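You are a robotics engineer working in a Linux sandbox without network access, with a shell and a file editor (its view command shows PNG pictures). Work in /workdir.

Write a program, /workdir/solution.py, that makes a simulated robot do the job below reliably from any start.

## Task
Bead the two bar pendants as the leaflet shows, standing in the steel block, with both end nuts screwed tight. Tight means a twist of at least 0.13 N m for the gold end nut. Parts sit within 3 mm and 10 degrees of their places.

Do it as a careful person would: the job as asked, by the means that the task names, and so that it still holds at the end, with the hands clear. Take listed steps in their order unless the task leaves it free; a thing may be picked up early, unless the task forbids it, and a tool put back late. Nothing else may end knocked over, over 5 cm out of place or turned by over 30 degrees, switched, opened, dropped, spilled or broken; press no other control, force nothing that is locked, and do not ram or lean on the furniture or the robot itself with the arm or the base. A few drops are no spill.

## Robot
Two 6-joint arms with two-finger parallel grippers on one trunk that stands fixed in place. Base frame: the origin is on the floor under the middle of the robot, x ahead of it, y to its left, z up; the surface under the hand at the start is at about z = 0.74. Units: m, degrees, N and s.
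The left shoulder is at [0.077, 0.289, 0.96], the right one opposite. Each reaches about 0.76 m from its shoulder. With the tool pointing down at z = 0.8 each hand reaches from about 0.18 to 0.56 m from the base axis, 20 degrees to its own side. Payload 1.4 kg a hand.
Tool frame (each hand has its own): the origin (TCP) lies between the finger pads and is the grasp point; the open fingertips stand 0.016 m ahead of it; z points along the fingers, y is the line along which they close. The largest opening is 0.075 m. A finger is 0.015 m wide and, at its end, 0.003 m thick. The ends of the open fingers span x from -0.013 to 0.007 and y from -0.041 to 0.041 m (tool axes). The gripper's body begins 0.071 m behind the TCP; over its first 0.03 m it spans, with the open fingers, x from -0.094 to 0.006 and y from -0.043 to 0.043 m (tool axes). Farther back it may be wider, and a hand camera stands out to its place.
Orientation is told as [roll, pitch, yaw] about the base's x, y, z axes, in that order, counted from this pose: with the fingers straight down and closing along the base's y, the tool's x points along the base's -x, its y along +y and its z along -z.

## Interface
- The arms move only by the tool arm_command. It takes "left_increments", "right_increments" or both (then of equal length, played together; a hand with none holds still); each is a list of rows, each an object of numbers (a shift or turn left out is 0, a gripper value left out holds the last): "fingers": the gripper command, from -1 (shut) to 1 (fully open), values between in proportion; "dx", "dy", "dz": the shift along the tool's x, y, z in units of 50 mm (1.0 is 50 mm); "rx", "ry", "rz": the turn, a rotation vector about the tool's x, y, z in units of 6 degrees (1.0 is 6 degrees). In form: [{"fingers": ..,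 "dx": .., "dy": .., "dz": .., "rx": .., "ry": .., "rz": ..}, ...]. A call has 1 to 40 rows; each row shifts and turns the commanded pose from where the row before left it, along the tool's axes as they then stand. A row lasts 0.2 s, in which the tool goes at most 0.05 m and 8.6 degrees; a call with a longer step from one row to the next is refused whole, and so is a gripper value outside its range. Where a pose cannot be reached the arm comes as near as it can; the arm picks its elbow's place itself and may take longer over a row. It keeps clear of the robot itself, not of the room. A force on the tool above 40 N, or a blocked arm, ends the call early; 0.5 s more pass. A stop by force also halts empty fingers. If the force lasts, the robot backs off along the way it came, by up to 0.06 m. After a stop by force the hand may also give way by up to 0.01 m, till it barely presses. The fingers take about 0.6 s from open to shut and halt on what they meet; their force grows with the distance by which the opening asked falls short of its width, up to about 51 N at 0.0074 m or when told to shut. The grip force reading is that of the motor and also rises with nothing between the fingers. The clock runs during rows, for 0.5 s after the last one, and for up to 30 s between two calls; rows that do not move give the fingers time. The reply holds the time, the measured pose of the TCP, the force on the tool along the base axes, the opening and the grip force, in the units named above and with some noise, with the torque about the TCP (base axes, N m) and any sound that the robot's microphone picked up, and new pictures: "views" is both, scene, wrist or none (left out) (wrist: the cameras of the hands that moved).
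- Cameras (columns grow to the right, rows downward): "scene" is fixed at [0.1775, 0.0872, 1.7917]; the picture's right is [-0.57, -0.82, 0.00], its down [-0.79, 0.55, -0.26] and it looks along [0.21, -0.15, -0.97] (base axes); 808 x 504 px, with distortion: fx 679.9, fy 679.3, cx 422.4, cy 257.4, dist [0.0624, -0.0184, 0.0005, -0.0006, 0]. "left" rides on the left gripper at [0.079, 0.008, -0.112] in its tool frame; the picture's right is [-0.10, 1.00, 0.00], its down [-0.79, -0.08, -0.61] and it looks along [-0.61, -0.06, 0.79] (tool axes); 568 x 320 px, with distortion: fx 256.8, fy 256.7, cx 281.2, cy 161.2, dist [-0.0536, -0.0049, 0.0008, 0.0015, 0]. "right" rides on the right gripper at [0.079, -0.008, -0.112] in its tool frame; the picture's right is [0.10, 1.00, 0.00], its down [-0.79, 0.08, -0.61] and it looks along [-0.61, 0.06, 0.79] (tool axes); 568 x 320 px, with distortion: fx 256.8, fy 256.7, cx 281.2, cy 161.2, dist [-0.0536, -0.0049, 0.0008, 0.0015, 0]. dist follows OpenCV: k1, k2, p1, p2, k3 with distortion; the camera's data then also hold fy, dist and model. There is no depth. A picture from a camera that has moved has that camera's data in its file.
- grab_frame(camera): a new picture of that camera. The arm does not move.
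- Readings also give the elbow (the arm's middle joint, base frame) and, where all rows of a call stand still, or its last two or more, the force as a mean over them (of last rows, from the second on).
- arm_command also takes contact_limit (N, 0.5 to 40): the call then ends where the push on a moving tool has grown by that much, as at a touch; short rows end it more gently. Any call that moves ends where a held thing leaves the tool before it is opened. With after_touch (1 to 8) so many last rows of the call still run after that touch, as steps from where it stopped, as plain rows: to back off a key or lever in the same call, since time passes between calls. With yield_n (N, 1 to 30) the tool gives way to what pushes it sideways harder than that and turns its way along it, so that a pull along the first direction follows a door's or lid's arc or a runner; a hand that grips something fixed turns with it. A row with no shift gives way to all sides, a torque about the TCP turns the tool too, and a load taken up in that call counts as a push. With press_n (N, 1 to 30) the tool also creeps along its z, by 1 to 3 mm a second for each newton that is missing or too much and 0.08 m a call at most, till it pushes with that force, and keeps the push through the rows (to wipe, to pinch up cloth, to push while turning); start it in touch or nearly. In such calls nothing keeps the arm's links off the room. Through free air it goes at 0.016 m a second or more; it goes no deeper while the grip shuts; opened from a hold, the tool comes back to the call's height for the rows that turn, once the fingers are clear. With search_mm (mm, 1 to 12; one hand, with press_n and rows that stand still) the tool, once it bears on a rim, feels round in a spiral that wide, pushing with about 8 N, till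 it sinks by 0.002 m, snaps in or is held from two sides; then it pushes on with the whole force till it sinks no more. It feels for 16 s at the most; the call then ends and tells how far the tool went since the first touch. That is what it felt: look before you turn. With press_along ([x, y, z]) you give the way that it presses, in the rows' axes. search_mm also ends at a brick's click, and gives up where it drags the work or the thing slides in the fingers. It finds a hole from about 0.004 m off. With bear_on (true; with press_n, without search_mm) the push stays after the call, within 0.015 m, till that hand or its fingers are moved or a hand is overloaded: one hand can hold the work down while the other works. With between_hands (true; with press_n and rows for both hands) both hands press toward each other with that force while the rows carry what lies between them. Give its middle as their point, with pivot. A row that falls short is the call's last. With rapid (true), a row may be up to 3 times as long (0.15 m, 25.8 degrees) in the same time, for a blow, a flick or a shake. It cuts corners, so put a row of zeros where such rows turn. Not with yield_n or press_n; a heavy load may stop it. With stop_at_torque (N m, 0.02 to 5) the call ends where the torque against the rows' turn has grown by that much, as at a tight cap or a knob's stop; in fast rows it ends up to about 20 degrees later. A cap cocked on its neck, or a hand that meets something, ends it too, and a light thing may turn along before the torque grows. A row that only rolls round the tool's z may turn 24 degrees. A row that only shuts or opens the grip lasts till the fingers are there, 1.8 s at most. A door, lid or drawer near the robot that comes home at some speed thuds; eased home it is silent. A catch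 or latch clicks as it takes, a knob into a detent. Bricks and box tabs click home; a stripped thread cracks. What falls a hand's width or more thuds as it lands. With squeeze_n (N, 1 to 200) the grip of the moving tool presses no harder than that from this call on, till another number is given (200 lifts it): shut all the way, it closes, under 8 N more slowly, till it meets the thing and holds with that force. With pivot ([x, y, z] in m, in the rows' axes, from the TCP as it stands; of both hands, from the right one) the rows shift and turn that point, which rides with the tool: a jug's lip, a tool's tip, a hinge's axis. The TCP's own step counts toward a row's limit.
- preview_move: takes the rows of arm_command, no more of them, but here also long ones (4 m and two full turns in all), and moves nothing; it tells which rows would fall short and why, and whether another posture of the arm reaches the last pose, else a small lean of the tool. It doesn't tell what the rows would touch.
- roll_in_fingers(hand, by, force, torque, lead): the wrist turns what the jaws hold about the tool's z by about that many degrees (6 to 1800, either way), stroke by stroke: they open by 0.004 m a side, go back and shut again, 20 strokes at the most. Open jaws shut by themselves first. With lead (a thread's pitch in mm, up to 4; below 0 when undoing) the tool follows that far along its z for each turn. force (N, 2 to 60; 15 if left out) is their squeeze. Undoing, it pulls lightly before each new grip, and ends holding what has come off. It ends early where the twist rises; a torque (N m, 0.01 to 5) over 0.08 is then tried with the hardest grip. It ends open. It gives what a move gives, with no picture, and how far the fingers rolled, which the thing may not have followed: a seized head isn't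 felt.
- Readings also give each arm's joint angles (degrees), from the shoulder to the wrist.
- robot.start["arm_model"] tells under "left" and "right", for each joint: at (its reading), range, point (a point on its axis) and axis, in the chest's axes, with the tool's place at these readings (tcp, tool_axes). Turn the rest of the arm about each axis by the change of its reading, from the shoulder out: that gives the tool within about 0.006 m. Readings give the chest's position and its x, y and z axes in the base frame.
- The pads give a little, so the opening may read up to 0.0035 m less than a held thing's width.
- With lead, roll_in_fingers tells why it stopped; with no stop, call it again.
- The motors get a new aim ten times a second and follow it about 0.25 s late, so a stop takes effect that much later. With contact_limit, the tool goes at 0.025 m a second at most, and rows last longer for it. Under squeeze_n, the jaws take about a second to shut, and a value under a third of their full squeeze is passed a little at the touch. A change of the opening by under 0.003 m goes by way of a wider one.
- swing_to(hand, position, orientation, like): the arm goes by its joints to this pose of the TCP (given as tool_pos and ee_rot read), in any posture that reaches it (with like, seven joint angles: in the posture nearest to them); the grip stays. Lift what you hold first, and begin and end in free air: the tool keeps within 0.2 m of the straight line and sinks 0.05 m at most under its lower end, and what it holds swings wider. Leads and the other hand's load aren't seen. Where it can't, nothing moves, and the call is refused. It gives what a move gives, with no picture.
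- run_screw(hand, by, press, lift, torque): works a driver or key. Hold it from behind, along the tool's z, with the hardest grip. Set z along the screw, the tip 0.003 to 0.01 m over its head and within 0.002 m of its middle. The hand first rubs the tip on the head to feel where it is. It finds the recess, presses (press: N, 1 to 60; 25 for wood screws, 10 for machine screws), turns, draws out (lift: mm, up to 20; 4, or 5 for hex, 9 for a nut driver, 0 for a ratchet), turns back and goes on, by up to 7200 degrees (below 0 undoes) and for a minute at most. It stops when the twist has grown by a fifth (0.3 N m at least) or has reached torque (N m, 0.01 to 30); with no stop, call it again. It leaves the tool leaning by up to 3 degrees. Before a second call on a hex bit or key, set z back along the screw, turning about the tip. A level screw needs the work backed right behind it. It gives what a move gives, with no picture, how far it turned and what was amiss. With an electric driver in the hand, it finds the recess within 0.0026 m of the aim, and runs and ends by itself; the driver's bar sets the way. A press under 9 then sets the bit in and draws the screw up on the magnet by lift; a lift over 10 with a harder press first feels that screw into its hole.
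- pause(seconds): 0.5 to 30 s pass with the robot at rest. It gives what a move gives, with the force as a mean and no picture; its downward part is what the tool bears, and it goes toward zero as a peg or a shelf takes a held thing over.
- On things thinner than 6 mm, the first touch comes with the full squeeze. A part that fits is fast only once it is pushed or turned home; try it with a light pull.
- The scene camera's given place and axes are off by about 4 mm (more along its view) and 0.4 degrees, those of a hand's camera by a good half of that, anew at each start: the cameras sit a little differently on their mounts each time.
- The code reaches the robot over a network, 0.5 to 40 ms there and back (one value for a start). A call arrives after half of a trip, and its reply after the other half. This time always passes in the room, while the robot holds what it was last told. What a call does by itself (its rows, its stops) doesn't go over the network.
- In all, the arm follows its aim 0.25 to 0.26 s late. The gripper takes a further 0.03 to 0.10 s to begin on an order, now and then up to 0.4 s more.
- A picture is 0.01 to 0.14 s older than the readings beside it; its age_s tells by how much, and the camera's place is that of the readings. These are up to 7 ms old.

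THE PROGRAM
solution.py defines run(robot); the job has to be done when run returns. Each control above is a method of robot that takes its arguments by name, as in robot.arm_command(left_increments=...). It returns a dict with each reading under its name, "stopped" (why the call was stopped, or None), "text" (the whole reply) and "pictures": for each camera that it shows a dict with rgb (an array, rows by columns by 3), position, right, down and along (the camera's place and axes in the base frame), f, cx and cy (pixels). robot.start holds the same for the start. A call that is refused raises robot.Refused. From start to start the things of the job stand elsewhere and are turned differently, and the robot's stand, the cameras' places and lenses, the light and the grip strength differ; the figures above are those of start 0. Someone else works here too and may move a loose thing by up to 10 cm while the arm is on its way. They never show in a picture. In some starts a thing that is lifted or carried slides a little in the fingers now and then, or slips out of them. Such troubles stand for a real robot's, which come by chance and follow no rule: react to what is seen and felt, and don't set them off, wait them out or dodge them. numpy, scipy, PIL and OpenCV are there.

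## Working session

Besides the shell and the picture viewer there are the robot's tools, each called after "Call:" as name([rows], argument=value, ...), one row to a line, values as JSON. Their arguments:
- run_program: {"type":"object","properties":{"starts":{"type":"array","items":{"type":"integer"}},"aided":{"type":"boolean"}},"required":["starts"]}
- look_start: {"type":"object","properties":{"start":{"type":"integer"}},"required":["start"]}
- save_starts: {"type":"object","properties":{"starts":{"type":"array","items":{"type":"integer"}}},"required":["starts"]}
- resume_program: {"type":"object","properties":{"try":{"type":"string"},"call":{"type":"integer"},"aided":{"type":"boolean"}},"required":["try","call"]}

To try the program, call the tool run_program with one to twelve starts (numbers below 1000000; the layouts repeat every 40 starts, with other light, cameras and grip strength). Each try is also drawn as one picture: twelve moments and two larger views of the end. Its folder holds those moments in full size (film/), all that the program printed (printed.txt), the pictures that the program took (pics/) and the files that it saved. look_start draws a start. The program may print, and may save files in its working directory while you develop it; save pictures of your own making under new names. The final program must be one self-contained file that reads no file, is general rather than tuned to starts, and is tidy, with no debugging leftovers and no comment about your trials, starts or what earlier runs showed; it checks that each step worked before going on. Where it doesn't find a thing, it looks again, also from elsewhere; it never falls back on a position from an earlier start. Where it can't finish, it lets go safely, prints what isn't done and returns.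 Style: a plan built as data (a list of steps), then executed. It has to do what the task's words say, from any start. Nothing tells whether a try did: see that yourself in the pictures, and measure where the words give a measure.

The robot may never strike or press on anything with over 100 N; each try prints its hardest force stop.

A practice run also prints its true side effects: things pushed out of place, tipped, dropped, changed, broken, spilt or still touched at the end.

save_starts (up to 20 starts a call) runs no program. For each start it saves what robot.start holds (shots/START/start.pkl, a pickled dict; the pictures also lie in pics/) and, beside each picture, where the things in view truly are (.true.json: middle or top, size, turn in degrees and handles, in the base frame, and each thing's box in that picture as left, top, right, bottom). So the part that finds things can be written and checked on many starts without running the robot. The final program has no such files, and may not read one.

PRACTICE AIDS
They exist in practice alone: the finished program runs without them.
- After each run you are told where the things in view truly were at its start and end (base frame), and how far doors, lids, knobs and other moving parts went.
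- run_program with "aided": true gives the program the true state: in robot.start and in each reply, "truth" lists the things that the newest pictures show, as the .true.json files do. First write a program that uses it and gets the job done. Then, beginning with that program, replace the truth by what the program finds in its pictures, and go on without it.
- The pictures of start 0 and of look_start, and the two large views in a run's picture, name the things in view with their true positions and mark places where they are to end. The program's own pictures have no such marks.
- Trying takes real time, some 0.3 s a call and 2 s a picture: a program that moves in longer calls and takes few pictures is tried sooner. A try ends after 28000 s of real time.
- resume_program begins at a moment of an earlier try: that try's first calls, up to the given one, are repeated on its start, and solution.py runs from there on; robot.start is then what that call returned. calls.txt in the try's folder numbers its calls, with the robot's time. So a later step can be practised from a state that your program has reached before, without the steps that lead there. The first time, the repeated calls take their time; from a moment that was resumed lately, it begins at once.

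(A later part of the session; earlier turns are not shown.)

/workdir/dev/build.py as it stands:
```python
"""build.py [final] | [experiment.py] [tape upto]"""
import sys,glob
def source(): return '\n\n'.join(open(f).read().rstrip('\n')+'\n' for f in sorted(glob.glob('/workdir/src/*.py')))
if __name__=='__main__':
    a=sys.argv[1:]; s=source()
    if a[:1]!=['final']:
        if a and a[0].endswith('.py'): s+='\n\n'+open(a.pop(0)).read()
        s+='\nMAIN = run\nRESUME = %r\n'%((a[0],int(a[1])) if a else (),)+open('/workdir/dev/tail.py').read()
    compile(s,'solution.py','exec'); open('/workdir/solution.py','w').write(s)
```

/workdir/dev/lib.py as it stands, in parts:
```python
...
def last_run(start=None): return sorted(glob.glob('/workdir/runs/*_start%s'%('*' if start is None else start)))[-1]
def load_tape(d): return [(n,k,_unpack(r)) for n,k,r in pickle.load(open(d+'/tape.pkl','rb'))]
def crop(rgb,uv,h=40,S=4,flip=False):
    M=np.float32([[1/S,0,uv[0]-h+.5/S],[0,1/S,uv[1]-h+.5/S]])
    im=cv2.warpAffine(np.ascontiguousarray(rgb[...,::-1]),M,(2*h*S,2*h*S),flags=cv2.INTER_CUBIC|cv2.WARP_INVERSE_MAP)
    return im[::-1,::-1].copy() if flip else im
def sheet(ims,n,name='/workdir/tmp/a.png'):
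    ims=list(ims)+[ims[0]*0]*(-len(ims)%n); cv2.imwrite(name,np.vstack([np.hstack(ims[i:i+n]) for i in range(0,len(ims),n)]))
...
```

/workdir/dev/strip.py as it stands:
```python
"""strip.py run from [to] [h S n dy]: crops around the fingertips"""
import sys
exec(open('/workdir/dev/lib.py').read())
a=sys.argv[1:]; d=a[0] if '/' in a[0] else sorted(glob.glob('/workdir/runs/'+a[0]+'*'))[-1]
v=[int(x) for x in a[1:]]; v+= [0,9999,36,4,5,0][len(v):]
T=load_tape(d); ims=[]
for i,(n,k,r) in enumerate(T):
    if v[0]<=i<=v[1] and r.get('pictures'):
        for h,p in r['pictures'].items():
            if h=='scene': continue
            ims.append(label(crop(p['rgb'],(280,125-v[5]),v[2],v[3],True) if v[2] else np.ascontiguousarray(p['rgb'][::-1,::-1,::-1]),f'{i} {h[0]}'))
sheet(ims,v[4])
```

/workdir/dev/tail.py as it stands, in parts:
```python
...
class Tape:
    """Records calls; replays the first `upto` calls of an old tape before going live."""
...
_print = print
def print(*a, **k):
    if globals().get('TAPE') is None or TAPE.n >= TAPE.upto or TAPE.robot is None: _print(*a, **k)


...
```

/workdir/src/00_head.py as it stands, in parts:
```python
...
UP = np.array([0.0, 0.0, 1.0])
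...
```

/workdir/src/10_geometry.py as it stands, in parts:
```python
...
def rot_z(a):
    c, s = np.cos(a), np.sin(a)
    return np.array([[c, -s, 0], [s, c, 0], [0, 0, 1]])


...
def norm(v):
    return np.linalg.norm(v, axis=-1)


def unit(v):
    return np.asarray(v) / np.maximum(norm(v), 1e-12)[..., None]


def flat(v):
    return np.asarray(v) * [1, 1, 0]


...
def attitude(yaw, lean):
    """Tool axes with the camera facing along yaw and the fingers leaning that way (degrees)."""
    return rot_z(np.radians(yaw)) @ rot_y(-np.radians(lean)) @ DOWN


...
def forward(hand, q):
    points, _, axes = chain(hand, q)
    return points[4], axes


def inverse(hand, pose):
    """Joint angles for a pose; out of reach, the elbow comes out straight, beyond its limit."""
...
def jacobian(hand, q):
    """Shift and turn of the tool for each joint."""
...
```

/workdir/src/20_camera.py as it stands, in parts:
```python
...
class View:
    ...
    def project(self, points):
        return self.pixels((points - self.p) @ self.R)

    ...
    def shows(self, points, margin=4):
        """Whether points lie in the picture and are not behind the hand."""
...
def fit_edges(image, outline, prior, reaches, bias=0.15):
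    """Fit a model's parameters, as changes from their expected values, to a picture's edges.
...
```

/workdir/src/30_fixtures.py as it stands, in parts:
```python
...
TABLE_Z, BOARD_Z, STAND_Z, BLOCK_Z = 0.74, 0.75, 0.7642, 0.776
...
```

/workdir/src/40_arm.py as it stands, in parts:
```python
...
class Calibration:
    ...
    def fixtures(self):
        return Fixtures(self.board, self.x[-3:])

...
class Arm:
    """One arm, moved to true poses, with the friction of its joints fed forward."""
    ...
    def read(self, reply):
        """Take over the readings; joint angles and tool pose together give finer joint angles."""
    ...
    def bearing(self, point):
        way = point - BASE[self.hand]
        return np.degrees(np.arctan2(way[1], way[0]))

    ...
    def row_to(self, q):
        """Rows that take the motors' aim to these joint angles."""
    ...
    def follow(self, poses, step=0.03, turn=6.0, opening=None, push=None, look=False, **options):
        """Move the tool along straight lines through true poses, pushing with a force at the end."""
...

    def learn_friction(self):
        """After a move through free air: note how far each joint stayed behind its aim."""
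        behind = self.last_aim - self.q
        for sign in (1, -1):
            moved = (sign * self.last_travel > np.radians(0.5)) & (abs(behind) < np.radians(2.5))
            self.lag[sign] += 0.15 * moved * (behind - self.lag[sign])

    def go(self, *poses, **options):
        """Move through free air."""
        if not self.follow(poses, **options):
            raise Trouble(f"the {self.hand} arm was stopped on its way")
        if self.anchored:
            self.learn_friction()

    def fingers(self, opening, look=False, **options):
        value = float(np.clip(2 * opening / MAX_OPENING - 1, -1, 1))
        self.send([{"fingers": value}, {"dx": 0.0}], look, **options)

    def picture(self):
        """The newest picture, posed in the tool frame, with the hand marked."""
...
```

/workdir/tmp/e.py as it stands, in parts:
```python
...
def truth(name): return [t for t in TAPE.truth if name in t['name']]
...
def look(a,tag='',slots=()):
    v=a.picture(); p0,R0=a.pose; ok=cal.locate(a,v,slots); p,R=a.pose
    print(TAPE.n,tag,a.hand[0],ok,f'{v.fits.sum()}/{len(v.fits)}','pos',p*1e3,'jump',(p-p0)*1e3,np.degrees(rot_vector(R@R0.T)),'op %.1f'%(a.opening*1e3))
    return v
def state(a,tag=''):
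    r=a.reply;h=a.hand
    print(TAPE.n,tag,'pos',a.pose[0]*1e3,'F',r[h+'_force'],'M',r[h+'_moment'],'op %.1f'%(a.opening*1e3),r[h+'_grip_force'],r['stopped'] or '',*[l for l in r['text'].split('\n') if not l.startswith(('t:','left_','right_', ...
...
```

View /workdir/tmp/a.png

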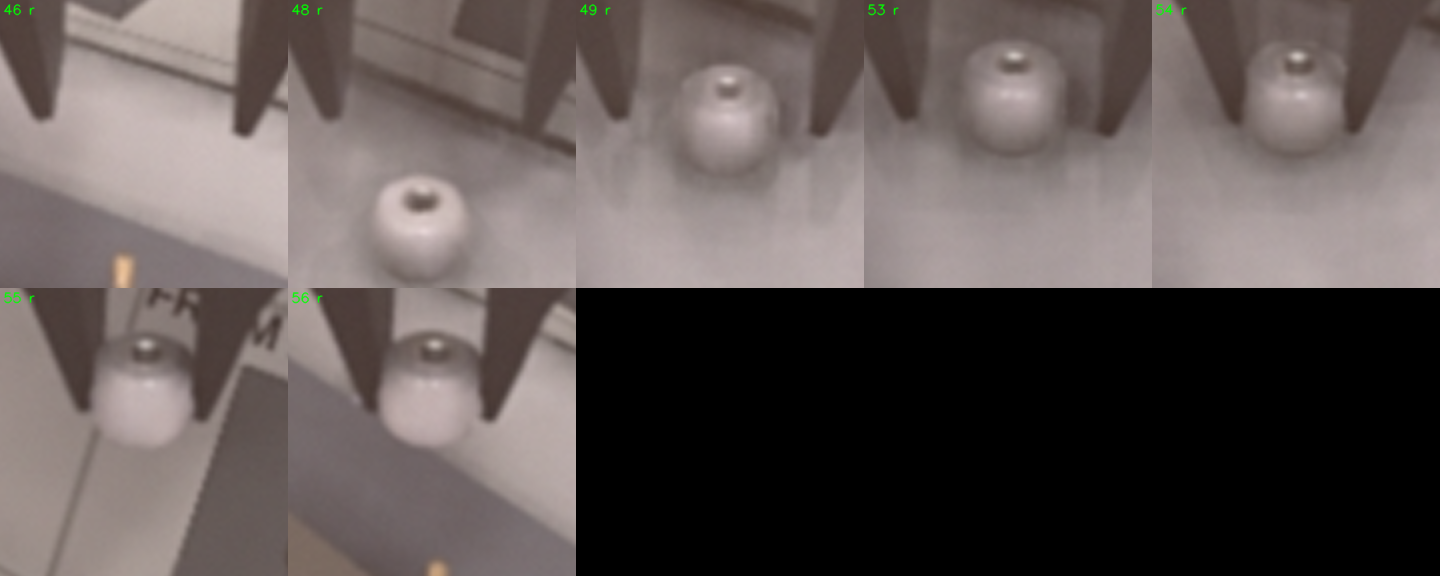

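```bash
cd /workdir && cat > src/35_parts.py <<'E'
# ---------------------------------------------------------------- beads, nuts and bars

def rings(profile, count=40):
    """Points on a turned shape about z, from (radius, height) pairs in mm."""
    a = np.linspace(0, 2 * np.pi, count, endpoint=False)
    return np.vstack([np.c_[r * np.cos(a), r * np.sin(a), np.full(count, z)] for r, z in profile]) / 1000


BEAD = rings([(r, s * z) for r, z in ((4.6, 6), (5.9, 5.3), (6.9, 3.8), (7.4, 1.5)) for s in (-1, 1)])


def silhouette(view, points, gap=1.5):
    """Evenly spaced points on the outline of a convex shape, and its directions in the picture."""
    uv = view.project(points)
    loop = cv2.convexHull(uv.astype(np.float32), returnPoints=False)[:, 0]
    loop = np.r_[loop, loop[0]]
    run = np.r_[0, np.cumsum(norm(np.diff(uv[loop], axis=0)))]
    at = np.linspace(0, run[-1], max(12, int(run[-1] / gap)), endpoint=False)
    line = np.array([np.interp(at, run, c) for c in points[loop].T]).T
    uv = view.project(line)
    return line, unit(np.roll(uv, -1, 0) - np.roll(uv, 1, 0))


def fit_shape(view, points, prior, reaches):
    """Fit the shift of a convex shape to a picture."""
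    def outline(d):
        line, along = silhouette(view, points + d)
        seen = view.shows(line)
        sector = (np.arange(len(line)) * 8 // len(line))[seen]
        return (lambda e: view.project(line[seen] - d + e)), along[seen], sector

    return fit_edges(view.light, outline, prior, reaches)
E
cat >> dev/lib.py <<'E'
def overlay(view,pts,centre=None,h=20,S=10,flip=True,stretch=False):
    uv=view.project(pts); c=uv.mean(0) if centre is None else np.array(centre,float)
    im=crop(view.rgb,c,h,S)
    if stretch: im=((im-float(im.min()))/(float(im.max())-im.min())*255).astype(np.uint8)
    for u in (uv-c+h)*S-.5: cv2.circle(im,(int(u[0]*4),int(u[1]*4)),5,(0,255,0),-1,cv2.LINE_AA,2)
    return im[::-1,::-1].copy() if flip else im
def replay(exp,tape,upto=None):
    """runs an experiment file on a tape, offline"""
    global TAPE
    TAPE=Tape(None,tape+'/tape.pkl',upto); exec(open(exp).read(),globals())
    try: run(TAPE)
    except ReplayEnd as e: _print(e)
E
cat > tmp/t.py <<'E'
exec(open('dev/lib.py').read())
V={}
s=open('exp/common.py').read().replace("    return v\n","    V[TAPE.n]=(v,a.pose,a.mount)\n    return v\n")+open('exp/e6.py').read()
open('tmp/e.py','w').write(s); print=lambda *a,**k:0
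replay('tmp/e.py','runs/011_start2'); print=_print
pickle.dump({k:(v.__dict__,p,m) for k,(v,p,m) in V.items()},open('tmp/v.pkl','wb'))
ims=[]
for n in (48,49,53,54,55,56):
    v,(P,R),m=V[n]; v.hidden[:]=False
    if n==54: g=(np.array([.535,-.05,.746])-P)@R; up=UP@R
    c=np.array([.535,-.05,.746]) if n<55 else P+R@g
    ray=unit(c-v.p); prior=.002**2*(np.eye(3)-.99*np.outer(ray,ray))
    d,_,f,_=fit_shape(v,BEAD+c,prior,(4,3,2,2)); print(n,d*1e3,f.mean(),(c+d-P)@R*1e3)
    ims.append(overlay(v,silhouette(v,BEAD+c+d,3)[0]))
sheet(ims,3)
E
python3 tmp/t.py
```

```text
48 [-0.67 -0.12 -0.71] 0.4423076923076923 [12.31  1.15 36.36]
49 [-0.2  -0.52 -0.59] 0.5454545454545454 [ 3.49 -1.06 17.29]
53 [-0.45 -0.65 -1.09] 0.6842105263157895 [ 3.44 -0.75 10.96]
54 [-0.81  0.49 -0.62] 0.7368421052631579 [ 3.76 -0.04 10.31]
55 [-1.11  0.33 -1.07] 0.6491228070175439 [ 4.24 -0.03 10.61]
56 [-1.08  0.05 -1.04] 0.5789473684210527 [ 4.2  -0.13 10.59]
```

View /workdir/tmp/a.png

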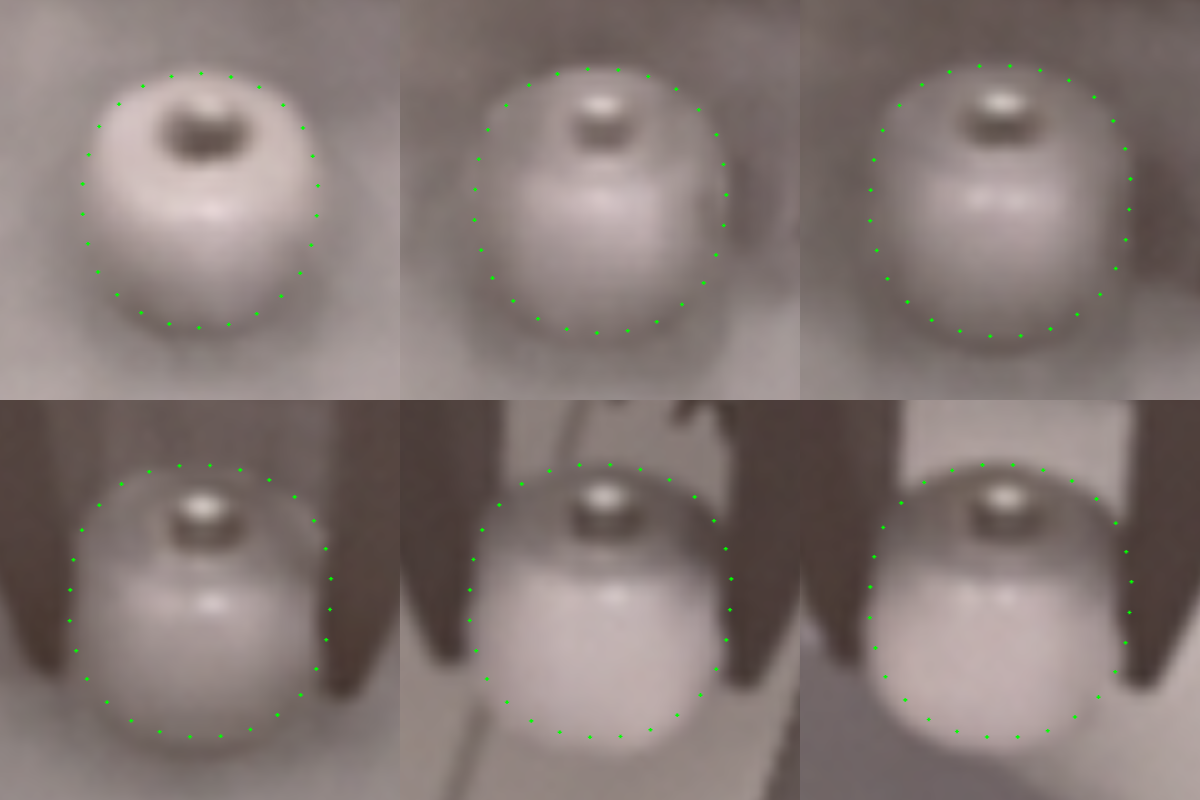

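```bash
cd /workdir && python3 - <<'E'
s=open('src/35_parts.py').read()
s=s.replace("((4.6, 6), (5.9, 5.3), (6.9, 3.8), (7.4, 1.5))","((5.3, 6), (6.4, 5.5), (7.1, 4.4), (7.4, 2))")
s=s.replace("\n\n\ndef silhouette","\nROD = rings([(1.5, 8), (1.5, 63.2), (0.9, 64)], 16)\nCOLLAR = rings([(7, 0), (7, 8)])\n\n\ndef silhouette")
open('src/35_parts.py','w').write(s)
E
cat > exp/e8.py <<'E'
    def held(v,g):
        P,RR=a.pose; c=P+RR@g; v.hidden[:]=False; ray=unit(c-v.p); e1=unit(np.cross(ray,UP)); e2=np.cross(UP,e1)
        d,_,f,_=fit_shape(v,BEAD+c,.002**2*(np.eye(3)-.99*np.outer(ray,ray)),(4,3,2,2))
        r2=unit(c+d-v.p); u=RR@up; c2=v.p+r2*((c-v.p)@u)/(r2@u)
        return (c2-P)@RR,f.mean()
    def rod(v):
        S=flat(cal.fixtures().slots['right'].place)+UP*BLOCK_Z; v.hidden[:]=False
        d,_,f,_=fit_shape(v,COLLAR+S,np.diag([.001,.001,.0001])**2,(3,2,2)); d2,_,f2,_=fit_shape(v,ROD+S,np.diag([.001,.001,.0001])**2,(3,2,2))
        print('   collar',d*1e3,f.mean().round(2),'rod',d2*1e3,f2.mean().round(2)); return S+d*[1,1,0]+UP*.064
    g=g-up*(g@up)+up*(np.array([.0062,0,.016])@up+.006); print('g',g*1e3)
    R=attitude(a.bearing(slot),22)
    a.go((slot+[0,0,.085]-R@g,R),step=.01,look=True); v=look(a,'over',('left',)); g,f=held(v,g); print('g',g*1e3,f); tip=rod(v)
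    fw=rot_z(np.radians(a.bearing(slot)))
    for off in ([0,0],[1,0],[-1,0],[0,1],[0,-1],[2,0],[-2,0],[0,2]):
        goal=tip+fw@[*off,0]/1e3
        for k in range(3):
            a.go((goal+[0,0,.009]-R@g,R),step=.003,look=k==0)
            if k==0: v=look(a,'near',('left',)); g2,f=held(v,g); print('g',g2*1e3,f); g=g2
            P,RR=a.pose; e=(P+RR@g-goal)@fw; print('   err',e*1e3)
            if norm(e[:2])<.0005: break
        for dz in (.005,-.001):
            a.follow([(goal+[0,0,dz]-R@g,R)],step=.002,look=dz<0); P,RR=a.pose; print('  >>',off,(P+RR@g-tip)@fw*1e3,a.reply['right_force'])
        v=look(a,'',('left',)); print([(t['centre'],t['tilt']) for t in truth('white')+truth('bar') if abs(t['centre'][1]+.035)<.02])
        P,RR=a.pose; a.follow([(goal+[0,0,.016]-R@g,R)],step=.004)
E
cat exp/common.py exp/e6.py exp/e8.py > tmp/e.py; python3 dev/build.py tmp/e.py /workdir/runs/011_start2/tape.pkl 56
```

```text
(no output)
```

Call:
resume_program(try="011_start2", call=56, aided=true)

```text
start 2: the program ran to its end; ended at 211 s after 46 calls; force stops 0; side effects: bead is still touched; picture: runs/012_start2/film.png
truly, at the start (base frame, m): gold pendant bar middle [0.425, -0.17, 0.79], turned -90.0 degrees; red bead middle [0.222, 0.21, 0.746], turned 48.0 degrees; white bead middle [0.465, 0.211, 0.756], turned 78.0 degrees; black bead middle [0.48, 0.259, 0.756], turned -34.0 degrees; white bead middle [0.535, -0.05, 0.746], turned 58.0 degrees; gold pendant bar middle [0.425, -0.23, 0.79], turned -90.0 degrees; green bead middle [0.41, 0.3, 0.756], turned 91.0 degrees; blue bead middle [0.224, 0.008, 0.746], turned 118.0 degrees; yellow bead middle [0.22, 0.109, 0.746], turned -153.0 degrees; blue bead middle [0.506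, 0.09, 0.746], turned 83.0 degrees; gold end nut middle [0.377, -0.091, 0.758], turned -172.0 degrees; gold end nut middle [0.387, -0.307, 0.758], turned 113.0 degrees; purple bead middle [0.32, 0.222, 0.756], turned -90.0 degrees; pink bead middle [0.375, 0.27, 0.756], turned -90.0 degrees; steel beading block middle [0.385, 0.0, 0.763], turned -90.0 degrees; grey beading board middle [0.375, 0.0, 0.752], turned -90.0 degrees
truly, at the end (base frame, m): gold pendant bar middle [0.386, -0.035, 0.802], turned -90.0 degrees; red bead middle [0.222, 0.21, 0.746], turned 48.0 degrees; white bead middle [0.465, 0.211, 0.756], turned 78.0 degrees; black bead middle [0.48, 0.259, 0.756], turned -34.0 degrees; white bead middle [0.387, -0.031, 0.855], turned 64.0 degrees; gold pendant bar middle [0.425, -0.23, 0.79], turned -90.0 degrees; green bead middle [0.41, 0.3, 0.756], turned 91.0 degrees; blue bead middle [0.224, 0.008, 0.746], turned 118.0 degrees; yellow bead middle [0.22, 0.109, 0.746], turned -153.0 degrees; blue bead middle [0.506, 0.09, 0.746], turned 83.0 degrees; gold end nut middle [0.377, -0.091, 0.758], turned -172.0 degrees; gold end nut middle [0.387, -0.307, 0.758], turned 113.0 degrees; steel beading block middle [0.385, 0.0, 0.763], turned -90.0 degrees; grey beading board middle [0.375, 0.0, 0.752], turned -90.0 degrees; leaflet middle [0.666, 0.0, 0.873], turned -90.0 degrees; purple bead middle [0.32, 0.222, 0.756], turned -90.0 degrees
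98] [1.4, 1.2, 5.0]
74  r True 268/285 pos [393.13 -28.16 858.46] jump [-0.05  0.61  0.31] [ 0.07 -0.03  0.04] op 13.7
[([0.395, -0.027, 0.846], 0), ([0.388, -0.032, 0.802], 7)]
76 near r True 290/301 pos [386.18 -33.64 858.03] jump [ 0.18 -0.43 -0.4 ] [-0.09 -0.01 -0.05] op 13.7
g [ 4.91 -0.07 10.04] 0.7833333333333333
   err [-0.12 -0.86  6.89]
   err [-0.48 -0.51  8.27]
   err [ 0.64 -0.27  8.33]
  >> [0, 1] [2.37 0.88 6.76] [-2.4, -2.6, 2.0]
  >> [0, 1] [7.62 1.27 6.84] [0.2, -0.6, 5.2]
80  r True 275/288 pos [391.23 -28.2  858.32] jump [ 0.03 -0.06  0.32] [ 0.05 -0.   -0.01] op 13.7
[([0.393, -0.027, 0.846], 0), ([0.388, -0.033, 0.802], 6)]
82 near r True 291/302 pos [386.01 -34.31 858.38] jump [-0.15 -0.01 -0.22] [-0.02  0.04 -0.02] op 13.7
g [ 4.95 -0.06 10.02] 0.8
   err [-0.71  0.8   7.24]
   err [-0.39  0.45  8.14]
   err [ 0.54  0.12 10.37]
  >> [0, -1] [ 1.13 -1.37  6.94] [0.2, 0.8, 2.2]
  >> [0, -1] [ 8.71 -0.15  6.77] [1.1, -0.9, 4.4]
86  r True 273/286 pos [393.34 -28.67 858.36] jump [ 0.38 -0.11  0.42] [ 0.03 -0.06 -0.02] op 13.7
[([0.395, -0.028, 0.846], 0), ([0.388, -0.032, 0.802], 8)]
88 near r True 285/297 pos [388.44 -32.69 859.33] jump [-0.39 -0.05 -0.49] [-0.07  0.07  0.06] op 13.7
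g [ 4.96 -0.08 10.01] 0.7833333333333333
   err [ 0.14 -0.51  8.18]
   err [ 0.85 -0.31  8.44]
   err [-1.94  0.68  7.37]
  >> [2, 0] [ 3.22 -0.16  5.84] [-0.1, -0.3, 0.6]
  >> [2, 0] [ 2.07  0.63 -2.49] [0.1, -0.2, 1.0]
92  r True 298/313 pos [387.82 -31.56 848.63] jump [ 0.12  0.3  -0.02] [ 0.03 -0.03 -0.  ] op 13.7
[([0.389, -0.031, 0.836], 2), ([0.384, -0.036, 0.802], 3)]
94 near r True 292/305 pos [384.34 -35.19 857.77] jump [-0.2  -0.11 -0.21] [-0.04  0.03  0.03] op 13.7
g [ 4.8  -0.04 10.08] 0.7833333333333333
   err [-0.49  0.18  6.63]
   err [0.28 0.25 6.37]
  >> [-2, 0] [-1.46 -0.02  6.3 ] [0.7, 0.6, -0.1]
  >> [-2, 0] [-2.6   0.35 -2.12] [0.2, -0.1, 1.3]
97  r True 310/320 pos [384.27 -35.15 849.11] jump [ 0.12 -0.01  0.09] [ 0.02 -0.02 -0.04] op 13.7
[([0.385, -0.035, 0.836], 2), ([0.385, -0.035, 0.802], 0)]
99 near r True 290/303 pos [385.1  -32.66 858.1 ] jump [ 0.15 -0.2   0.  ] [-0.   -0.   -0.03] op 13.7
g [ 4.84 -0.04 10.07] 0.8166666666666667
   err [-0.33 -0.34  6.96]
  >> [0, 2] [2.22 2.   7.13] [-0.1, 0.6, -0.2]
  >> [0, 2] [9.02 2.51 6.57] [1.3, 1.0, 4.4]
101  r True 270/288 pos [391.58 -26.43 858.22] jump [ 0.13 -0.04  0.49] [ 0.03 -0.04 -0.01] op 13.7
[([0.393, -0.026, 0.846], 0), ([0.388, -0.033, 0.802], 6)]
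calls 102 pictures 54
```

```bash
cd /workdir; grep -v "^[0-9]* *\(near\)\? r " runs/012_start2/printed.txt | head -42 | cut -c1-200; python3 dev/strip.py 012 57 999 30 4 6 10
```

```text
56 high r True 242/259 pos [384.06 -32.29 885.91] jump [-0.54 -0.18 -0.24] [-0.11  0.02  0.05] op 13.5
g [ 3.38 -0.85 10.68]
57 over r True 266/281 pos [382.99 -33.63 872.45] jump [ 0.42 -0.45 -0.06] [-0.06 -0.07 -0.04] op 13.8
g [ 4.93 -0.08 10.03] 0.8666666666666667
   collar [0.91 0.87 0.02] 0.71 rod [-0.48 -0.3  -0.01] 0.95
g [ 4.82 -0.12 10.07] 0.9
   err [0.63 1.6  8.31]
   err [-1.16  0.81  8.53]
   err [-0.47  0.55  7.91]
  >> [0, 0] [0.37 0.43 5.82] [0.3, 0.2, 1.9]
  >> [0, 0] [-0.06 -0.04 -1.  ] [-0.6, -0.1, 0.3]
[([0.387, -0.033, 0.837], 1), ([0.386, -0.034, 0.802], 1)]
g [ 4.89 -0.12 10.05] 0.8833333333333333
   err [-0.78 -0.09  8.92]
   err [-0.92  0.03  9.54]
   err [0.06 0.18 9.77]
  >> [1, 0] [2.78 0.91 6.81] [-1.7, -1.0, 2.5]
  >> [1, 0] [ 1.06  0.4  -1.34] [0.6, 0.3, 1.2]
[([0.388, -0.033, 0.837], 2), ([0.384, -0.036, 0.802], 5)]
g [ 4.99 -0.09 10.01] 0.7666666666666667
   err [0.42 1.81 9.49]
   err [0.34 1.38 9.35]
   err [0.46 0.12 8.31]
  >> [-1, 0] [ 2.63 -0.04  6.97] [-0.6, 0.3, 1.8]
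  >> [-1, 0] [ 8.75 -0.48  6.98] [1.4, 1.2, 5.0]
[([0.395, -0.027, 0.846], 0), ([0.388, -0.032, 0.802], 7)]
g [ 4.91 -0.07 10.04] 0.7833333333333333
   err [-0.12 -0.86  6.89]
   err [-0.48 -0.51  8.27]
   err [ 0.64 -0.27  8.33]
  >> [0, 1] [2.37 0.88 6.76] [-2.4, -2.6, 2.0]
  >> [0, 1] [7.62 1.27 6.84] [0.2, -0.6, 5.2]
[([0.393, -0.027, 0.846], 0), ([0.388, -0.033, 0.802], 6)]
g [ 4.95 -0.06 10.02] 0.8
   err [-0.71  0.8   7.24]
   err [-0.39  0.45  8.14]
   err [ 0.54  0.12 10.37]
  >> [0, -1] [ 1.13 -1.37  6.94] [0.2, 0.8, 2.2]
  >> [0, -1] [ 8.71 -0.15  6.77] [1.1, -0.9, 4.4]
[([0.395, -0.028, 0.846], 0), ([0.388, -0.032, 0.802], 8)]
g [ 4.96 -0.08 10.01] 0.7833333333333333
   err [ 0.14 -0.51  8.18]
```

View /workdir/tmp/a.png

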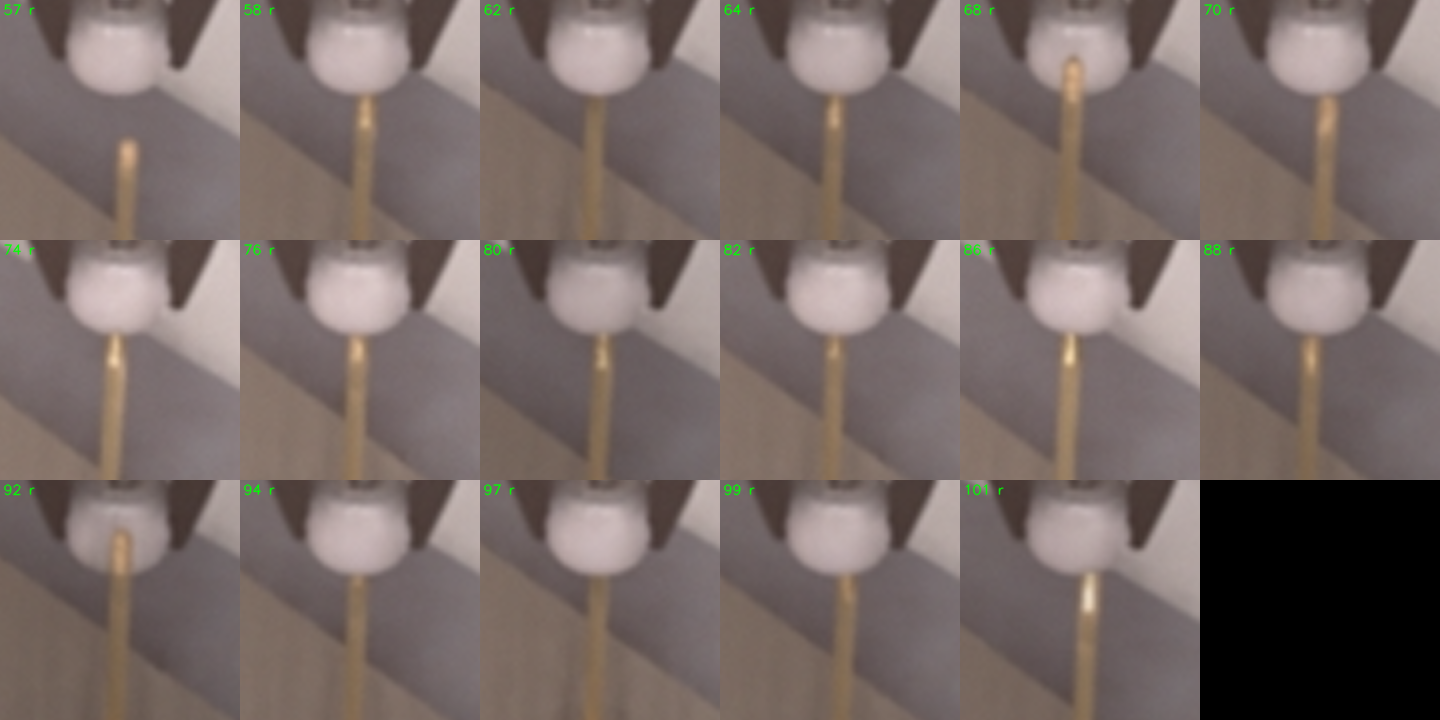

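```bash
cd /workdir && cat > tmp/t.py <<'E'
exec(open('dev/lib.py').read())
L=[]
_send=Arm.send
def send(s,rows,*a,**k):
    q0=s.q.copy(); a0=inverse(s.hand,s.aim); r=_send(s,rows,*a,**k); L.append((TAPE.n,s.hand,len(rows),q0,s.q.copy(),a0)); return r
Arm.send=send
print=lambda *a,**k:0
replay('tmp/e.py','runs/012_start2'); print=_print
prev=None
for n,h,k,q0,q,aim in L:
    if n>=57 and n<=82: print(n,k,'dq',np.degrees(q-q0),'lag',np.degrees(aim-q))
print(np.degrees(arms['right'].lag[1]),np.degrees(arms['right'].lag[-1]))
J=jacobian('right',arms['right'].q); fw=rot_z(np.radians(39)); print(fw.T@J[:3]*1e3*np.pi/180)
print(np.degrees(cal.x[cal.index['right']][cal.PLAY]))
E
python3 tmp/t.py
```

```text
57 3 dq [-0.3   0.52  2.6  -3.18  0.16  0.29] lag [-0.59  0.69  0.79 -0.7   0.49  0.53]
58 6 dq [-0.09  1.55  0.87 -2.54  0.01  0.04] lag [-0.53  0.62  0.62 -0.35  0.59  0.52]
59 2 dq [-0.16 -0.07 -0.08  0.58  0.11 -0.02] lag [-0.42 -0.94 -0.13  0.09  0.51  0.57]
60 2 dq [-0.03  0.02  0.2  -0.47 -0.    0.02] lag [-0.39 -0.96  0.53 -0.44  0.52  0.55]
61 3 dq [-0.03  0.1   0.47 -0.87  0.03 -0.03] lag [-0.35  0.88  0.54 -0.38  0.48  0.57]
62 5 dq [-0.03  0.58  0.78 -1.26 -0.02  0.16] lag [-0.16  0.81  0.46 -0.33  0.16  0.4 ]
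63 6 dq [-0.02 -1.12 -2.59  3.81  0.1   0.15] lag [-0.23 -1.07 -0.55  0.34  0.44  0.3 ]
64 4 dq [ 0.15  0.47  1.1  -1.52 -0.1  -0.17] lag [ 0.01  0.82  0.43 -0.47 -0.41 -0.2 ]
65 2 dq [ 0.1   0.14 -0.47  0.61  0.    0.  ] lag [ 0.07  0.72 -0.61 -0.07 -0.26  0.36]
66 2 dq [-0.05 -0.04  0.04 -0.32 -0.08  0.07] lag [-0.05 -0.15  0.82 -0.75 -0.18  0.28]
67 4 dq [-0.15  0.17  0.65 -1.3   0.06 -0.16] lag [-0.1   0.93  0.66 -0.26 -0.18  0.02]
68 6 dq [ 0.    0.69  0.87 -1.14 -0.18  0.09] lag [-0.4   0.75  0.48 -0.33 -0.15  0.41]
69 6 dq [ 0.13 -1.02 -2.66  3.96  0.32  0.08] lag [-0.07 -1.21 -0.41  0.14  0.46  0.38]
70 4 dq [ 0.41 -0.13  1.59 -1.68 -0.12 -0.1 ] lag [ 0.03 -0.93  0.96 -0.8   0.02  0.24]
71 2 dq [-0.36  0.02  0.02 -0.01  0.    0.08] lag [-0.5  -0.94  0.95 -0.82  0.02  0.35]
72 2 dq [-0.18  0.01  0.28 -0.41  0.05 -0.06] lag [-0.32 -0.95  0.67 -0.41 -0.04  0.02]
73 3 dq [ 0.02  0.29  0.12 -0.99 -0.04  0.04] lag [ 0.06  0.72  1.03 -0.23 -0.13  0.2 ]
74 6 dq [ 0.21 -0.02  0.37 -1.93  0.09 -0.05] lag [ 0.16  1.25  1.35  0.48 -0.21 -0.05]
75 5 dq [ 0.   -0.78 -1.64  4.83 -0.21  0.19] lag [-0.23 -0.99 -0.55  0.16 -0.38  0.28]
76 4 dq [ 0.16  0.79  1.11 -1.99 -0.12 -0.07] lag [ 0.24  0.6   0.44 -0.21 -0.36 -0.45]
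77 2 dq [-0.02 -0.08 -0.35  0.58  0.22 -0.13] lag [ 0.14 -1.02 -0.72  0.24  0.57 -0.33]
78 2 dq [-0.   -0.02  0.07 -0.39  0.07 -0.  ] lag [-0.01 -1.    0.69 -0.34  0.49 -0.32]
79 3 dq [-0.01  0.09  0.44 -0.99  0.04 -0.04] lag [ 0.1   0.85  0.73 -0.17  0.34 -0.29]
80 6 dq [ 0.11  0.02  0.24 -1.56 -0.11 -0.05] lag [ 0.11  1.35  1.18  0.18 -0.1  -0.25]
81 4 dq [-0.37 -0.71 -1.43  3.85  0.01  0.13] lag [-0.29 -0.9  -0.94  0.74 -0.16  0.18]
82 4 dq [-0.17  0.5   1.3  -1.7   0.16 -0.02] lag [-0.39  0.77  0.13  0.03  0.46  0.58]
[0.25 0.61 0.66 0.42 0.46 0.34] [-0.31 -0.89 -0.83 -0.51 -0.46 -0.23]
[[-0.07 -1.58 -5.69 -4.17 -0.03  0.  ]
 [ 7.44 -0.03 -0.11 -0.08  2.9  -0.77]
 [ 0.   -7.09 -5.   -0.86 -0.07  0.02]]
[-0.16 -0.04 -0.02 -0.03 -0.08 -0.04]
```

```bash
cd /workdir
python3 - <<'E'
s=open('src/40_arm.py').read()
s=s.replace('''    def learn_friction(self):''','''    def nudge(self, point, shift, step=0.002, look=False):
        """Shift a point of the tool finely: up or down with the arm, sideways with the wrist."""
        hand, model = self.hand, self.calibration
        slopes = jacobian(hand, self.q)
        change = np.linalg.solve(slopes, np.r_[shift[2] * UP, 0, 0, 0])
        lever = forward(hand, self.q)[1] @ point
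        wrist = slopes[:3, 3:5] + np.cross(slopes[3:, 3:5].T, lever).T
        change[3:5] += np.linalg.solve(wrist[:2], shift[:2])
        change += np.linalg.solve(slopes, np.r_[-(wrist[2] @ np.linalg.solve(wrist[:2], shift[:2])) * UP, 0, 0, 0]) * (abs(shift[2]) > 0.001)
        way = np.sign(change) * (abs(change) > np.radians(0.05))
        behind = inverse(hand, self.aim) - self.q
        usual = np.where(way > 0, self.lag[1], self.lag[-1])
        taut = (behind / usual > 0.6) & (behind / usual < 1.4)
        slack = model.x[model.index[hand]][model.PLAY] * (self.play - way)
        start = self.q + np.where(taut, behind, usual) + slack
        start = np.where(way == 0, self.q + (self.lag[1] + self.lag[-1]) / 2, start)
        rows = [] if taut[way != 0].all() else self.row_to(np.where(taut, start, (start + 4 * (self.q + usual)) / 5 - 0.2 * usual * abs(way)))
        n = int(norm(shift) / step) + 1
        for i in range(n):
            rows += self.row_to(start + change * abs(way) * (i + 1) / n)
        return self.send(rows, look)

    def learn_friction(self):''')
open('src/40_arm.py','w').write(s)
s=open('exp/e8.py').read()
s=s[:s.index("    g=g-up*")].replace("def held(v,g):","def held(v,g,shape=BEAD):").replace("BEAD+c,","shape+c,").replace("return S+d*[1,1,0]","return S+d2*[1,1,0]")
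s+='''
    def show(name): print([(t['centre'],t['tilt'],t['yaw']) for t in truth(name)+truth('bar') if norm(np.array(t['centre'][:2])-slot[:2])<.02])
    def enter(g,R,half,depth,shape):
        a.go((slot+[0,0,.064+half+.016]-R@g,R),step=.01,look=True); v=look(a,'over',('left',)); g,f=held(v,g,shape); print('g',g*1e3,f); tip=rod(v)
        def err(): P,RR=a.pose; e=P+RR@g-tip-UP*half; print('    err',e@fw*1e3); return e
        for attempt in range(3):
            e=err(); a.nudge(g,-e+UP*.008,look=True); look(a,'',('left',))
            e=err(); a.nudge(g,-e+UP*.003); e=err()
            for k in range(3):
                if norm(e[:2])<.0006: break
                a.nudge(g,-flat(e)); e=err()
            a.nudge(g,-e-UP*depth,look=True); look(a,'',('left',)); e=err(); state(a)
            if e[2]<-depth+.0015: return g,tip
            a.go((tip+[0,0,half+.012]-R@g,R),step=.005)
        return g,tip
    g=g-up*(g@up)+up*(np.array([.0062,0,.016])@up+.006)
    R=attitude(a.bearing(slot),22); fw=rot_z(np.radians(a.bearing(slot)))
    g,tip=enter(g,R,.006,.004,BEAD); show('white')
    a.follow([(tip+[0,0,-.015]-R@g,R)],step=.004,look=True); look(a,'',('left',)); show('white')
    a.fingers(.024,look=True); state(a,'released'); look(a,'',('left',)); show('white')
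    a.go((tip+[0,0,.04]-R@g,R),step=.01)
    nut=np.array([.377,-.091,.758]); R=attitude(20,15); G=np.array([0,0,.0094]); p=nut-R@G
    a.go((p+[0,0,.12],R)); a.go((p+[0,0,.02],R),step=.02,look=True); look(a,'over',('left',))
    P,RR=a.pose; a.nudge(G,nut+UP*.003-P-RR@G,step=.004); P,RR=a.pose; a.nudge(G,nut-UP*.002-P-RR@G); state(a,'down')
    a.fingers(0,look=True,squeeze_n=20); state(a,'shut'); look(a,'',('left',)); P,RR=a.pose
    g=(nut-P)@RR; up=UP@RR; print('g',g*1e3); g=g-up*(g@up)+up*(np.array([.0062,0,.016])@up+.008); print('g',g*1e3)
    NUT=rings([(6.5,-8),(6.5,1.5)]+[(6.5*np.cos(t),1.5+6.5*np.sin(t)) for t in np.linspace(.2,1.5,7)])
    a.go((p+[0,0,.13],R),step=.02); b=a.bearing(slot); R=attitude(b+55,15); a.go((slot+[0,0,.11]-R@g,R))
    g,tip=enter(g,R,.008,.003,NUT); show('nut')
    for k in range(4):
        P,RR=a.pose; z=(P+RR@g)[2]; c=flat(tip)+UP*z
        def ring(y0,y1): return [(c-attitude(b+y,15)@g,attitude(b+y,15)) for y in np.linspace(y0,y1,15)[1:]]
        a.follow(ring(55,-55),turn=8.3,push=-1.5*UP,look=True); state(a,'turned'); look(a,'',('left',)); show('nut'); P,RR=a.pose; print((P+RR@g-tip)*1e3,np.degrees(a.last_aim-a.q))
        a.fingers(.022,look=True); show('nut'); a.follow(ring(-55,55),turn=8.3); a.fingers(0,squeeze_n=20); state(a,'shut')
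'''
open('exp/e9.py','w').write(s)
E
cat exp/common.py exp/e6.py exp/e9.py > tmp/e.py; python3 dev/build.py tmp/e.py /workdir/runs/011_start2/tape.pkl 56
```

```text
(no output)
```

Call:
resume_program(try="011_start2", call=56, aided=true)

```text
start 2: the program ran to its end; ended at 220 s after 37 calls; force stops 0; side effects: bar end is still touched; picture: runs/013_start2/film.png
truly, at the start (base frame, m): gold pendant bar middle [0.425, -0.17, 0.79], turned -90.0 degrees; red bead middle [0.222, 0.21, 0.746], turned 48.0 degrees; white bead middle [0.465, 0.211, 0.756], turned 78.0 degrees; black bead middle [0.48, 0.259, 0.756], turned -34.0 degrees; white bead middle [0.535, -0.05, 0.746], turned 58.0 degrees; gold pendant bar middle [0.425, -0.23, 0.79], turned -90.0 degrees; green bead middle [0.41, 0.3, 0.756], turned 91.0 degrees; blue bead middle [0.224, 0.008, 0.746], turned 118.0 degrees; yellow bead middle [0.22, 0.109, 0.746], turned -153.0 degrees; blue bead middle [0.506, 0.09, 0.746], turned 83.0 degrees; gold end nut middle [0.377, -0.091, 0.758], turned -172.0 degrees; gold end nut middle [0.387, -0.307, 0.758], turned 113.0 degrees; purple bead middle [0.32, 0.222, 0.756], turned -90.0 degrees; pink bead middle [0.375, 0.27, 0.756], turned -90.0 degrees; steel beading block middle [0.385, 0.0, 0.763], turned -90.0 degrees; grey beading board middle [0.375, 0.0, 0.752], turned -90.0 degrees
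truly, at the end (base frame, m): gold pendant bar middle [0.386, -0.034, 0.802], turned -92.0 degrees; red bead middle [0.222, 0.21, 0.746], turned 48.0 degrees; white bead middle [0.465, 0.211, 0.756], turned 78.0 degrees; black bead middle [0.48, 0.259, 0.756], turned -34.0 degrees; white bead middle [0.386, -0.034, 0.791], turned 66.0 degrees; gold pendant bar middle [0.425, -0.23, 0.79], turned -90.0 degrees; green bead middle [0.41, 0.3, 0.756], turned 91.0 degrees; blue bead middle [0.224, 0.008, 0.746], turned 118.0 degrees; yellow bead middle [0.22, 0.109, 0.746], turned -153.0 degrees; blue bead middle [0.506, 0.09, 0.746], turned 83.0 degrees; gold end nut middle [0.388, -0.034, 0.843], turned -166.0 degrees; gold end nut middle [0.387, -0.307, 0.758], turned 113.0 degrees; steel beading block middle [0.385, 0.0, 0.763], turned -90.0 degrees; grey beading board middle [0.375, 0.0, 0.752], turned -90.0 degrees; leaflet middle [0.666, 0.0, 0.873], turned -90.0 degrees; purple bead middle [0.32, 0.222, 0.756], turned -90.0 degrees
32203389830508
   collar [-0.12  0.1  -0.  ] 0.72 rod [ 0.28 -0.51 -0.  ] 0.79
    err [ 1.67  1.23 16.42]
75  r True 194/216 pos [385.22 -40.03 862.88] jump [-0.09  0.   -0.37] [-0.04  0.09  0.03] op 12.4
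    err [-1.27 -0.39  5.78]
    err [-0.51  0.3   0.25]
77  r True 199/220 pos [386.04 -39.42 854.04] jump [-0.05  0.01  0.25] [-0.    0.   -0.01] op 12.5
    err [-0.19 -0.44 -3.05]
77  pos [386.04 -39.42 854.04] F [-0.9, 0.1, 0.2] M [0.01, 0.01, -0.02] op 12.5 16.8 
[([0.386, -0.036, 0.843], 0, -98.0), ([0.386, -0.035, 0.802], 1, -90.0)]
78 turned pos [382.2  -34.21 853.31] F [-1.5, -2.4, 1.2] M [0.02, 0.03, 0.03] op 12.5 16.4 
78  r True 375/385 pos [381.26 -34.88 853.27] jump [-0.94 -0.66 -0.05] [-0.02  0.18 -0.07] op 12.5
[([0.385, -0.035, 0.843], 0, 153.0), ([0.385, -0.035, 0.802], 0, -95.0)]
[-0.53  0.31  4.19] [ 0.25  1.12 -0.58  0.84 -0.57 -0.48]
[([0.385, -0.035, 0.843], 0, 153.0), ([0.385, -0.035, 0.802], 0, -95.0)]
81 shut pos [386.24 -39.06 853.49] F [-2.3, -1.5, 0.2] M [-0.02, -0.05, 0.0] op 12.5 17.3 
82 turned pos [382.24 -34.74 853.41] F [-2.3, -2.1, 1.2] M [0.04, 0.01, 0.02] op 12.5 16.9 
82  r True 375/381 pos [382.24 -35.09 853.69] jump [ 0.   -0.35  0.28] [-0.04  0.01 -0.02] op 12.5
[([0.386, -0.036, 0.843], 1, 45.0), ([0.386, -0.035, 0.802], 1, -95.0)]
[0.45 0.06 4.61] [ 0.29  0.96 -0.14  0.27 -0.53 -0.56]
[([0.385, -0.035, 0.843], 0, 45.0), ([0.385, -0.035, 0.802], 0, -95.0)]
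85 shut pos [386.77 -38.93 852.44] F [-2.0, -0.4, 0.0] M [0.0, 0.01, 0.0] op 12.5 18.1 
86 turned pos [382.81 -34.69 851.94] F [-2.5, -3.8, 0.6] M [0.01, -0.03, 0.07] op 12.4 17.7 
86  r True 380/385 pos [382.61 -34.89 851.92] jump [-0.2  -0.21 -0.02] [-0.05  0.02  0.01] op 12.4
[([0.386, -0.035, 0.843], 1, -62.0), ([0.386, -0.035, 0.802], 1, -95.0)]
[0.86 0.26 2.85] [ 0.23  0.92 -0.22  0.51 -0.31 -0.79]
[([0.385, -0.035, 0.843], 0, -61.0), ([0.385, -0.035, 0.802], 0, -95.0)]
89 shut pos [386.46 -37.94 851.54] F [-2.1, -0.4, -0.5] M [0.0, -0.01, 0.02] op 12.3 17.4 
90 turned pos [382.91 -34.9  850.73] F [-1.5, -2.8, 2.2] M [0.03, -0.01, 0.06] op 12.3 16.9 
90  r True 373/384 pos [382.95 -34.73 850.74] jump [0.04 0.17 0.01] [ 0.02 -0.01  0.03] op 12.3
[([0.386, -0.035, 0.842], 1, -169.0), ([0.386, -0.035, 0.802], 0, -95.0)]
[1.22 0.44 1.68] [ 0.26  1.08 -0.5   0.83 -0.29 -0.7 ]
[([0.385, -0.035, 0.842], 0, -168.0), ([0.385, -0.035, 0.802], 0, -95.0)]
93 shut pos [386.96 -37.32 850.41] F [-2.2, 0.0, 0.3] M [-0.01, -0.01, 0.01] op 12.3 16.4 
calls 93 pictures 55
```

```bash
cd /workdir; grep -v "^[0-9]* *\(near\)\? r " runs/013_start2/printed.txt | head -48 | cut -c1-200; python3 dev/strip.py 013 57 999 30 4 6 5
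```

```text
56 high r True 242/259 pos [384.06 -32.29 885.91] jump [-0.54 -0.18 -0.24] [-0.11  0.02  0.05] op 13.5
57 over r True 263/279 pos [383.16 -33.94 874.26] jump [ 0.52 -0.59  0.07] [-0.07 -0.08 -0.09] op 13.8
g [ 4.99 -0.15 10.  ] 0.8333333333333334
   collar [0.71 0.84 0.02] 0.78 rod [-0.42 -0.43 -0.01] 0.9
    err [-0.86  1.91 17.12]
    err [-0.56 -0.22  6.12]
    err [-0.53  1.07  2.6 ]
    err [1.88 0.15 3.22]
    err [-1.09 -0.37  2.88]
    err [1.94 0.67 3.87]
    err [-1.59  0.36 -5.86]
63  pos [383.57 -35.5  851.28] F [-1.1, 0.3, -0.2] M [0.04, 0.03, 0.0] op 13.8 11.9 
[([0.385, -0.035, 0.839], 1, 67.0), ([0.385, -0.034, 0.802], 1, -90.0)]
[([0.385, -0.034, 0.823], 1, 67.0), ([0.386, -0.034, 0.802], 0, -90.0)]
65 released pos [384.66 -34.99 835.63] F [-0.9, -0.4, 0.9] M [-0.04, -0.03, -0.02] op 23.4 0.0 
[([0.386, -0.034, 0.791], 0, 67.0), ([0.386, -0.034, 0.802], 0, -90.0)]
68 over r True 377/402 pos [374.04 -92.65 785.97] jump [ 0.9  -0.29 -1.08] [-0.01 -0.06  0.03] op 23.4
70 down pos [373.52 -91.79 767.46] F [-1.3, 0.2, 4.4] M [-0.02, 0.02, 0.03] op 23.4 0.1 
71 shut pos [374.42 -93.18 767.46] F [0.4, -0.8, 5.0] M [-0.01, 0.07, -0.01] op 12.5 16.7 
g [-0.43  1.31 10.03]
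g [-0.56  1.3   9.54]
74 over r True 186/211 pos [386.47 -37.03 873.47] jump [-0.06  0.81  1.32] [0.13 0.04 0.01] op 12.4
g [-0.96  0.49  9.65] 0.5932203389830508
   collar [-0.12  0.1  -0.  ] 0.72 rod [ 0.28 -0.51 -0.  ] 0.79
    err [ 1.67  1.23 16.42]
    err [-1.27 -0.39  5.78]
    err [-0.51  0.3   0.25]
    err [-0.19 -0.44 -3.05]
77  pos [386.04 -39.42 854.04] F [-0.9, 0.1, 0.2] M [0.01, 0.01, -0.02] op 12.5 16.8 
[([0.386, -0.036, 0.843], 0, -98.0), ([0.386, -0.035, 0.802], 1, -90.0)]
78 turned pos [382.2  -34.21 853.31] F [-1.5, -2.4, 1.2] M [0.02, 0.03, 0.03] op 12.5 16.4 
[([0.385, -0.035, 0.843], 0, 153.0), ([0.385, -0.035, 0.802], 0, -95.0)]
[-0.53  0.31  4.19] [ 0.25  1.12 -0.58  0.84 -0.57 -0.48]
[([0.385, -0.035, 0.843], 0, 153.0), ([0.385, -0.035, 0.802], 0, -95.0)]
81 shut pos [386.24 -39.06 853.49] F [-2.3, -1.5, 0.2] M [-0.02, -0.05, 0.0] op 12.5 17.3 
82 turned pos [382.24 -34.74 853.41] F [-2.3, -2.1, 1.2] M [0.04, 0.01, 0.02] op 12.5 16.9 
[([0.386, -0.036, 0.843], 1, 45.0), ([0.386, -0.035, 0.802], 1, -95.0)]
[0.45 0.06 4.61] [ 0.29  0.96 -0.14  0.27 -0.53 -0.56]
[([0.385, -0.035, 0.843], 0, 45.0), ([0.385, -0.035, 0.802], 0, -95.0)]
85 shut pos [386.77 -38.93 852.44] F [-2.0, -0.4, 0.0] M [0.0, 0.01, 0.0] op 12.5 18.1 
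86 turned pos [382.81 -34.69 851.94] F [-2.5, -3.8, 0.6] M [0.01, -0.03, 0.07] op 12.4 17.7 
[([0.386, -0.035, 0.843], 1, -62.0), ([0.386, -0.035, 0.802], 1, -95.0)]
[0.86 0.26 2.85] [ 0.23  0.92 -0.22  0.51 -0.31 -0.79]
[([0.385, -0.035, 0.843], 0, -61.0), ([0.385, -0.035, 0.802], 0, -95.0)]
89 shut pos [386.46 -37.94 851.54] F [-2.1, -0.4, -0.5] M [0.0, -0.01, 0.02] op 12.3 17.4 
90 turned pos [382.91 -34.9  850.73] F [-1.5, -2.8, 2.2] M [0.03, -0.01, 0.06] op 12.3 16.9 
[([0.386, -0.035, 0.842], 1, -169.0), ([0.386, -0.035, 0.802], 0, -95.0)]
[1.22 0.44 1.68] [ 0.26  1.08 -0.5   0.83 -0.29 -0.7 ]
```

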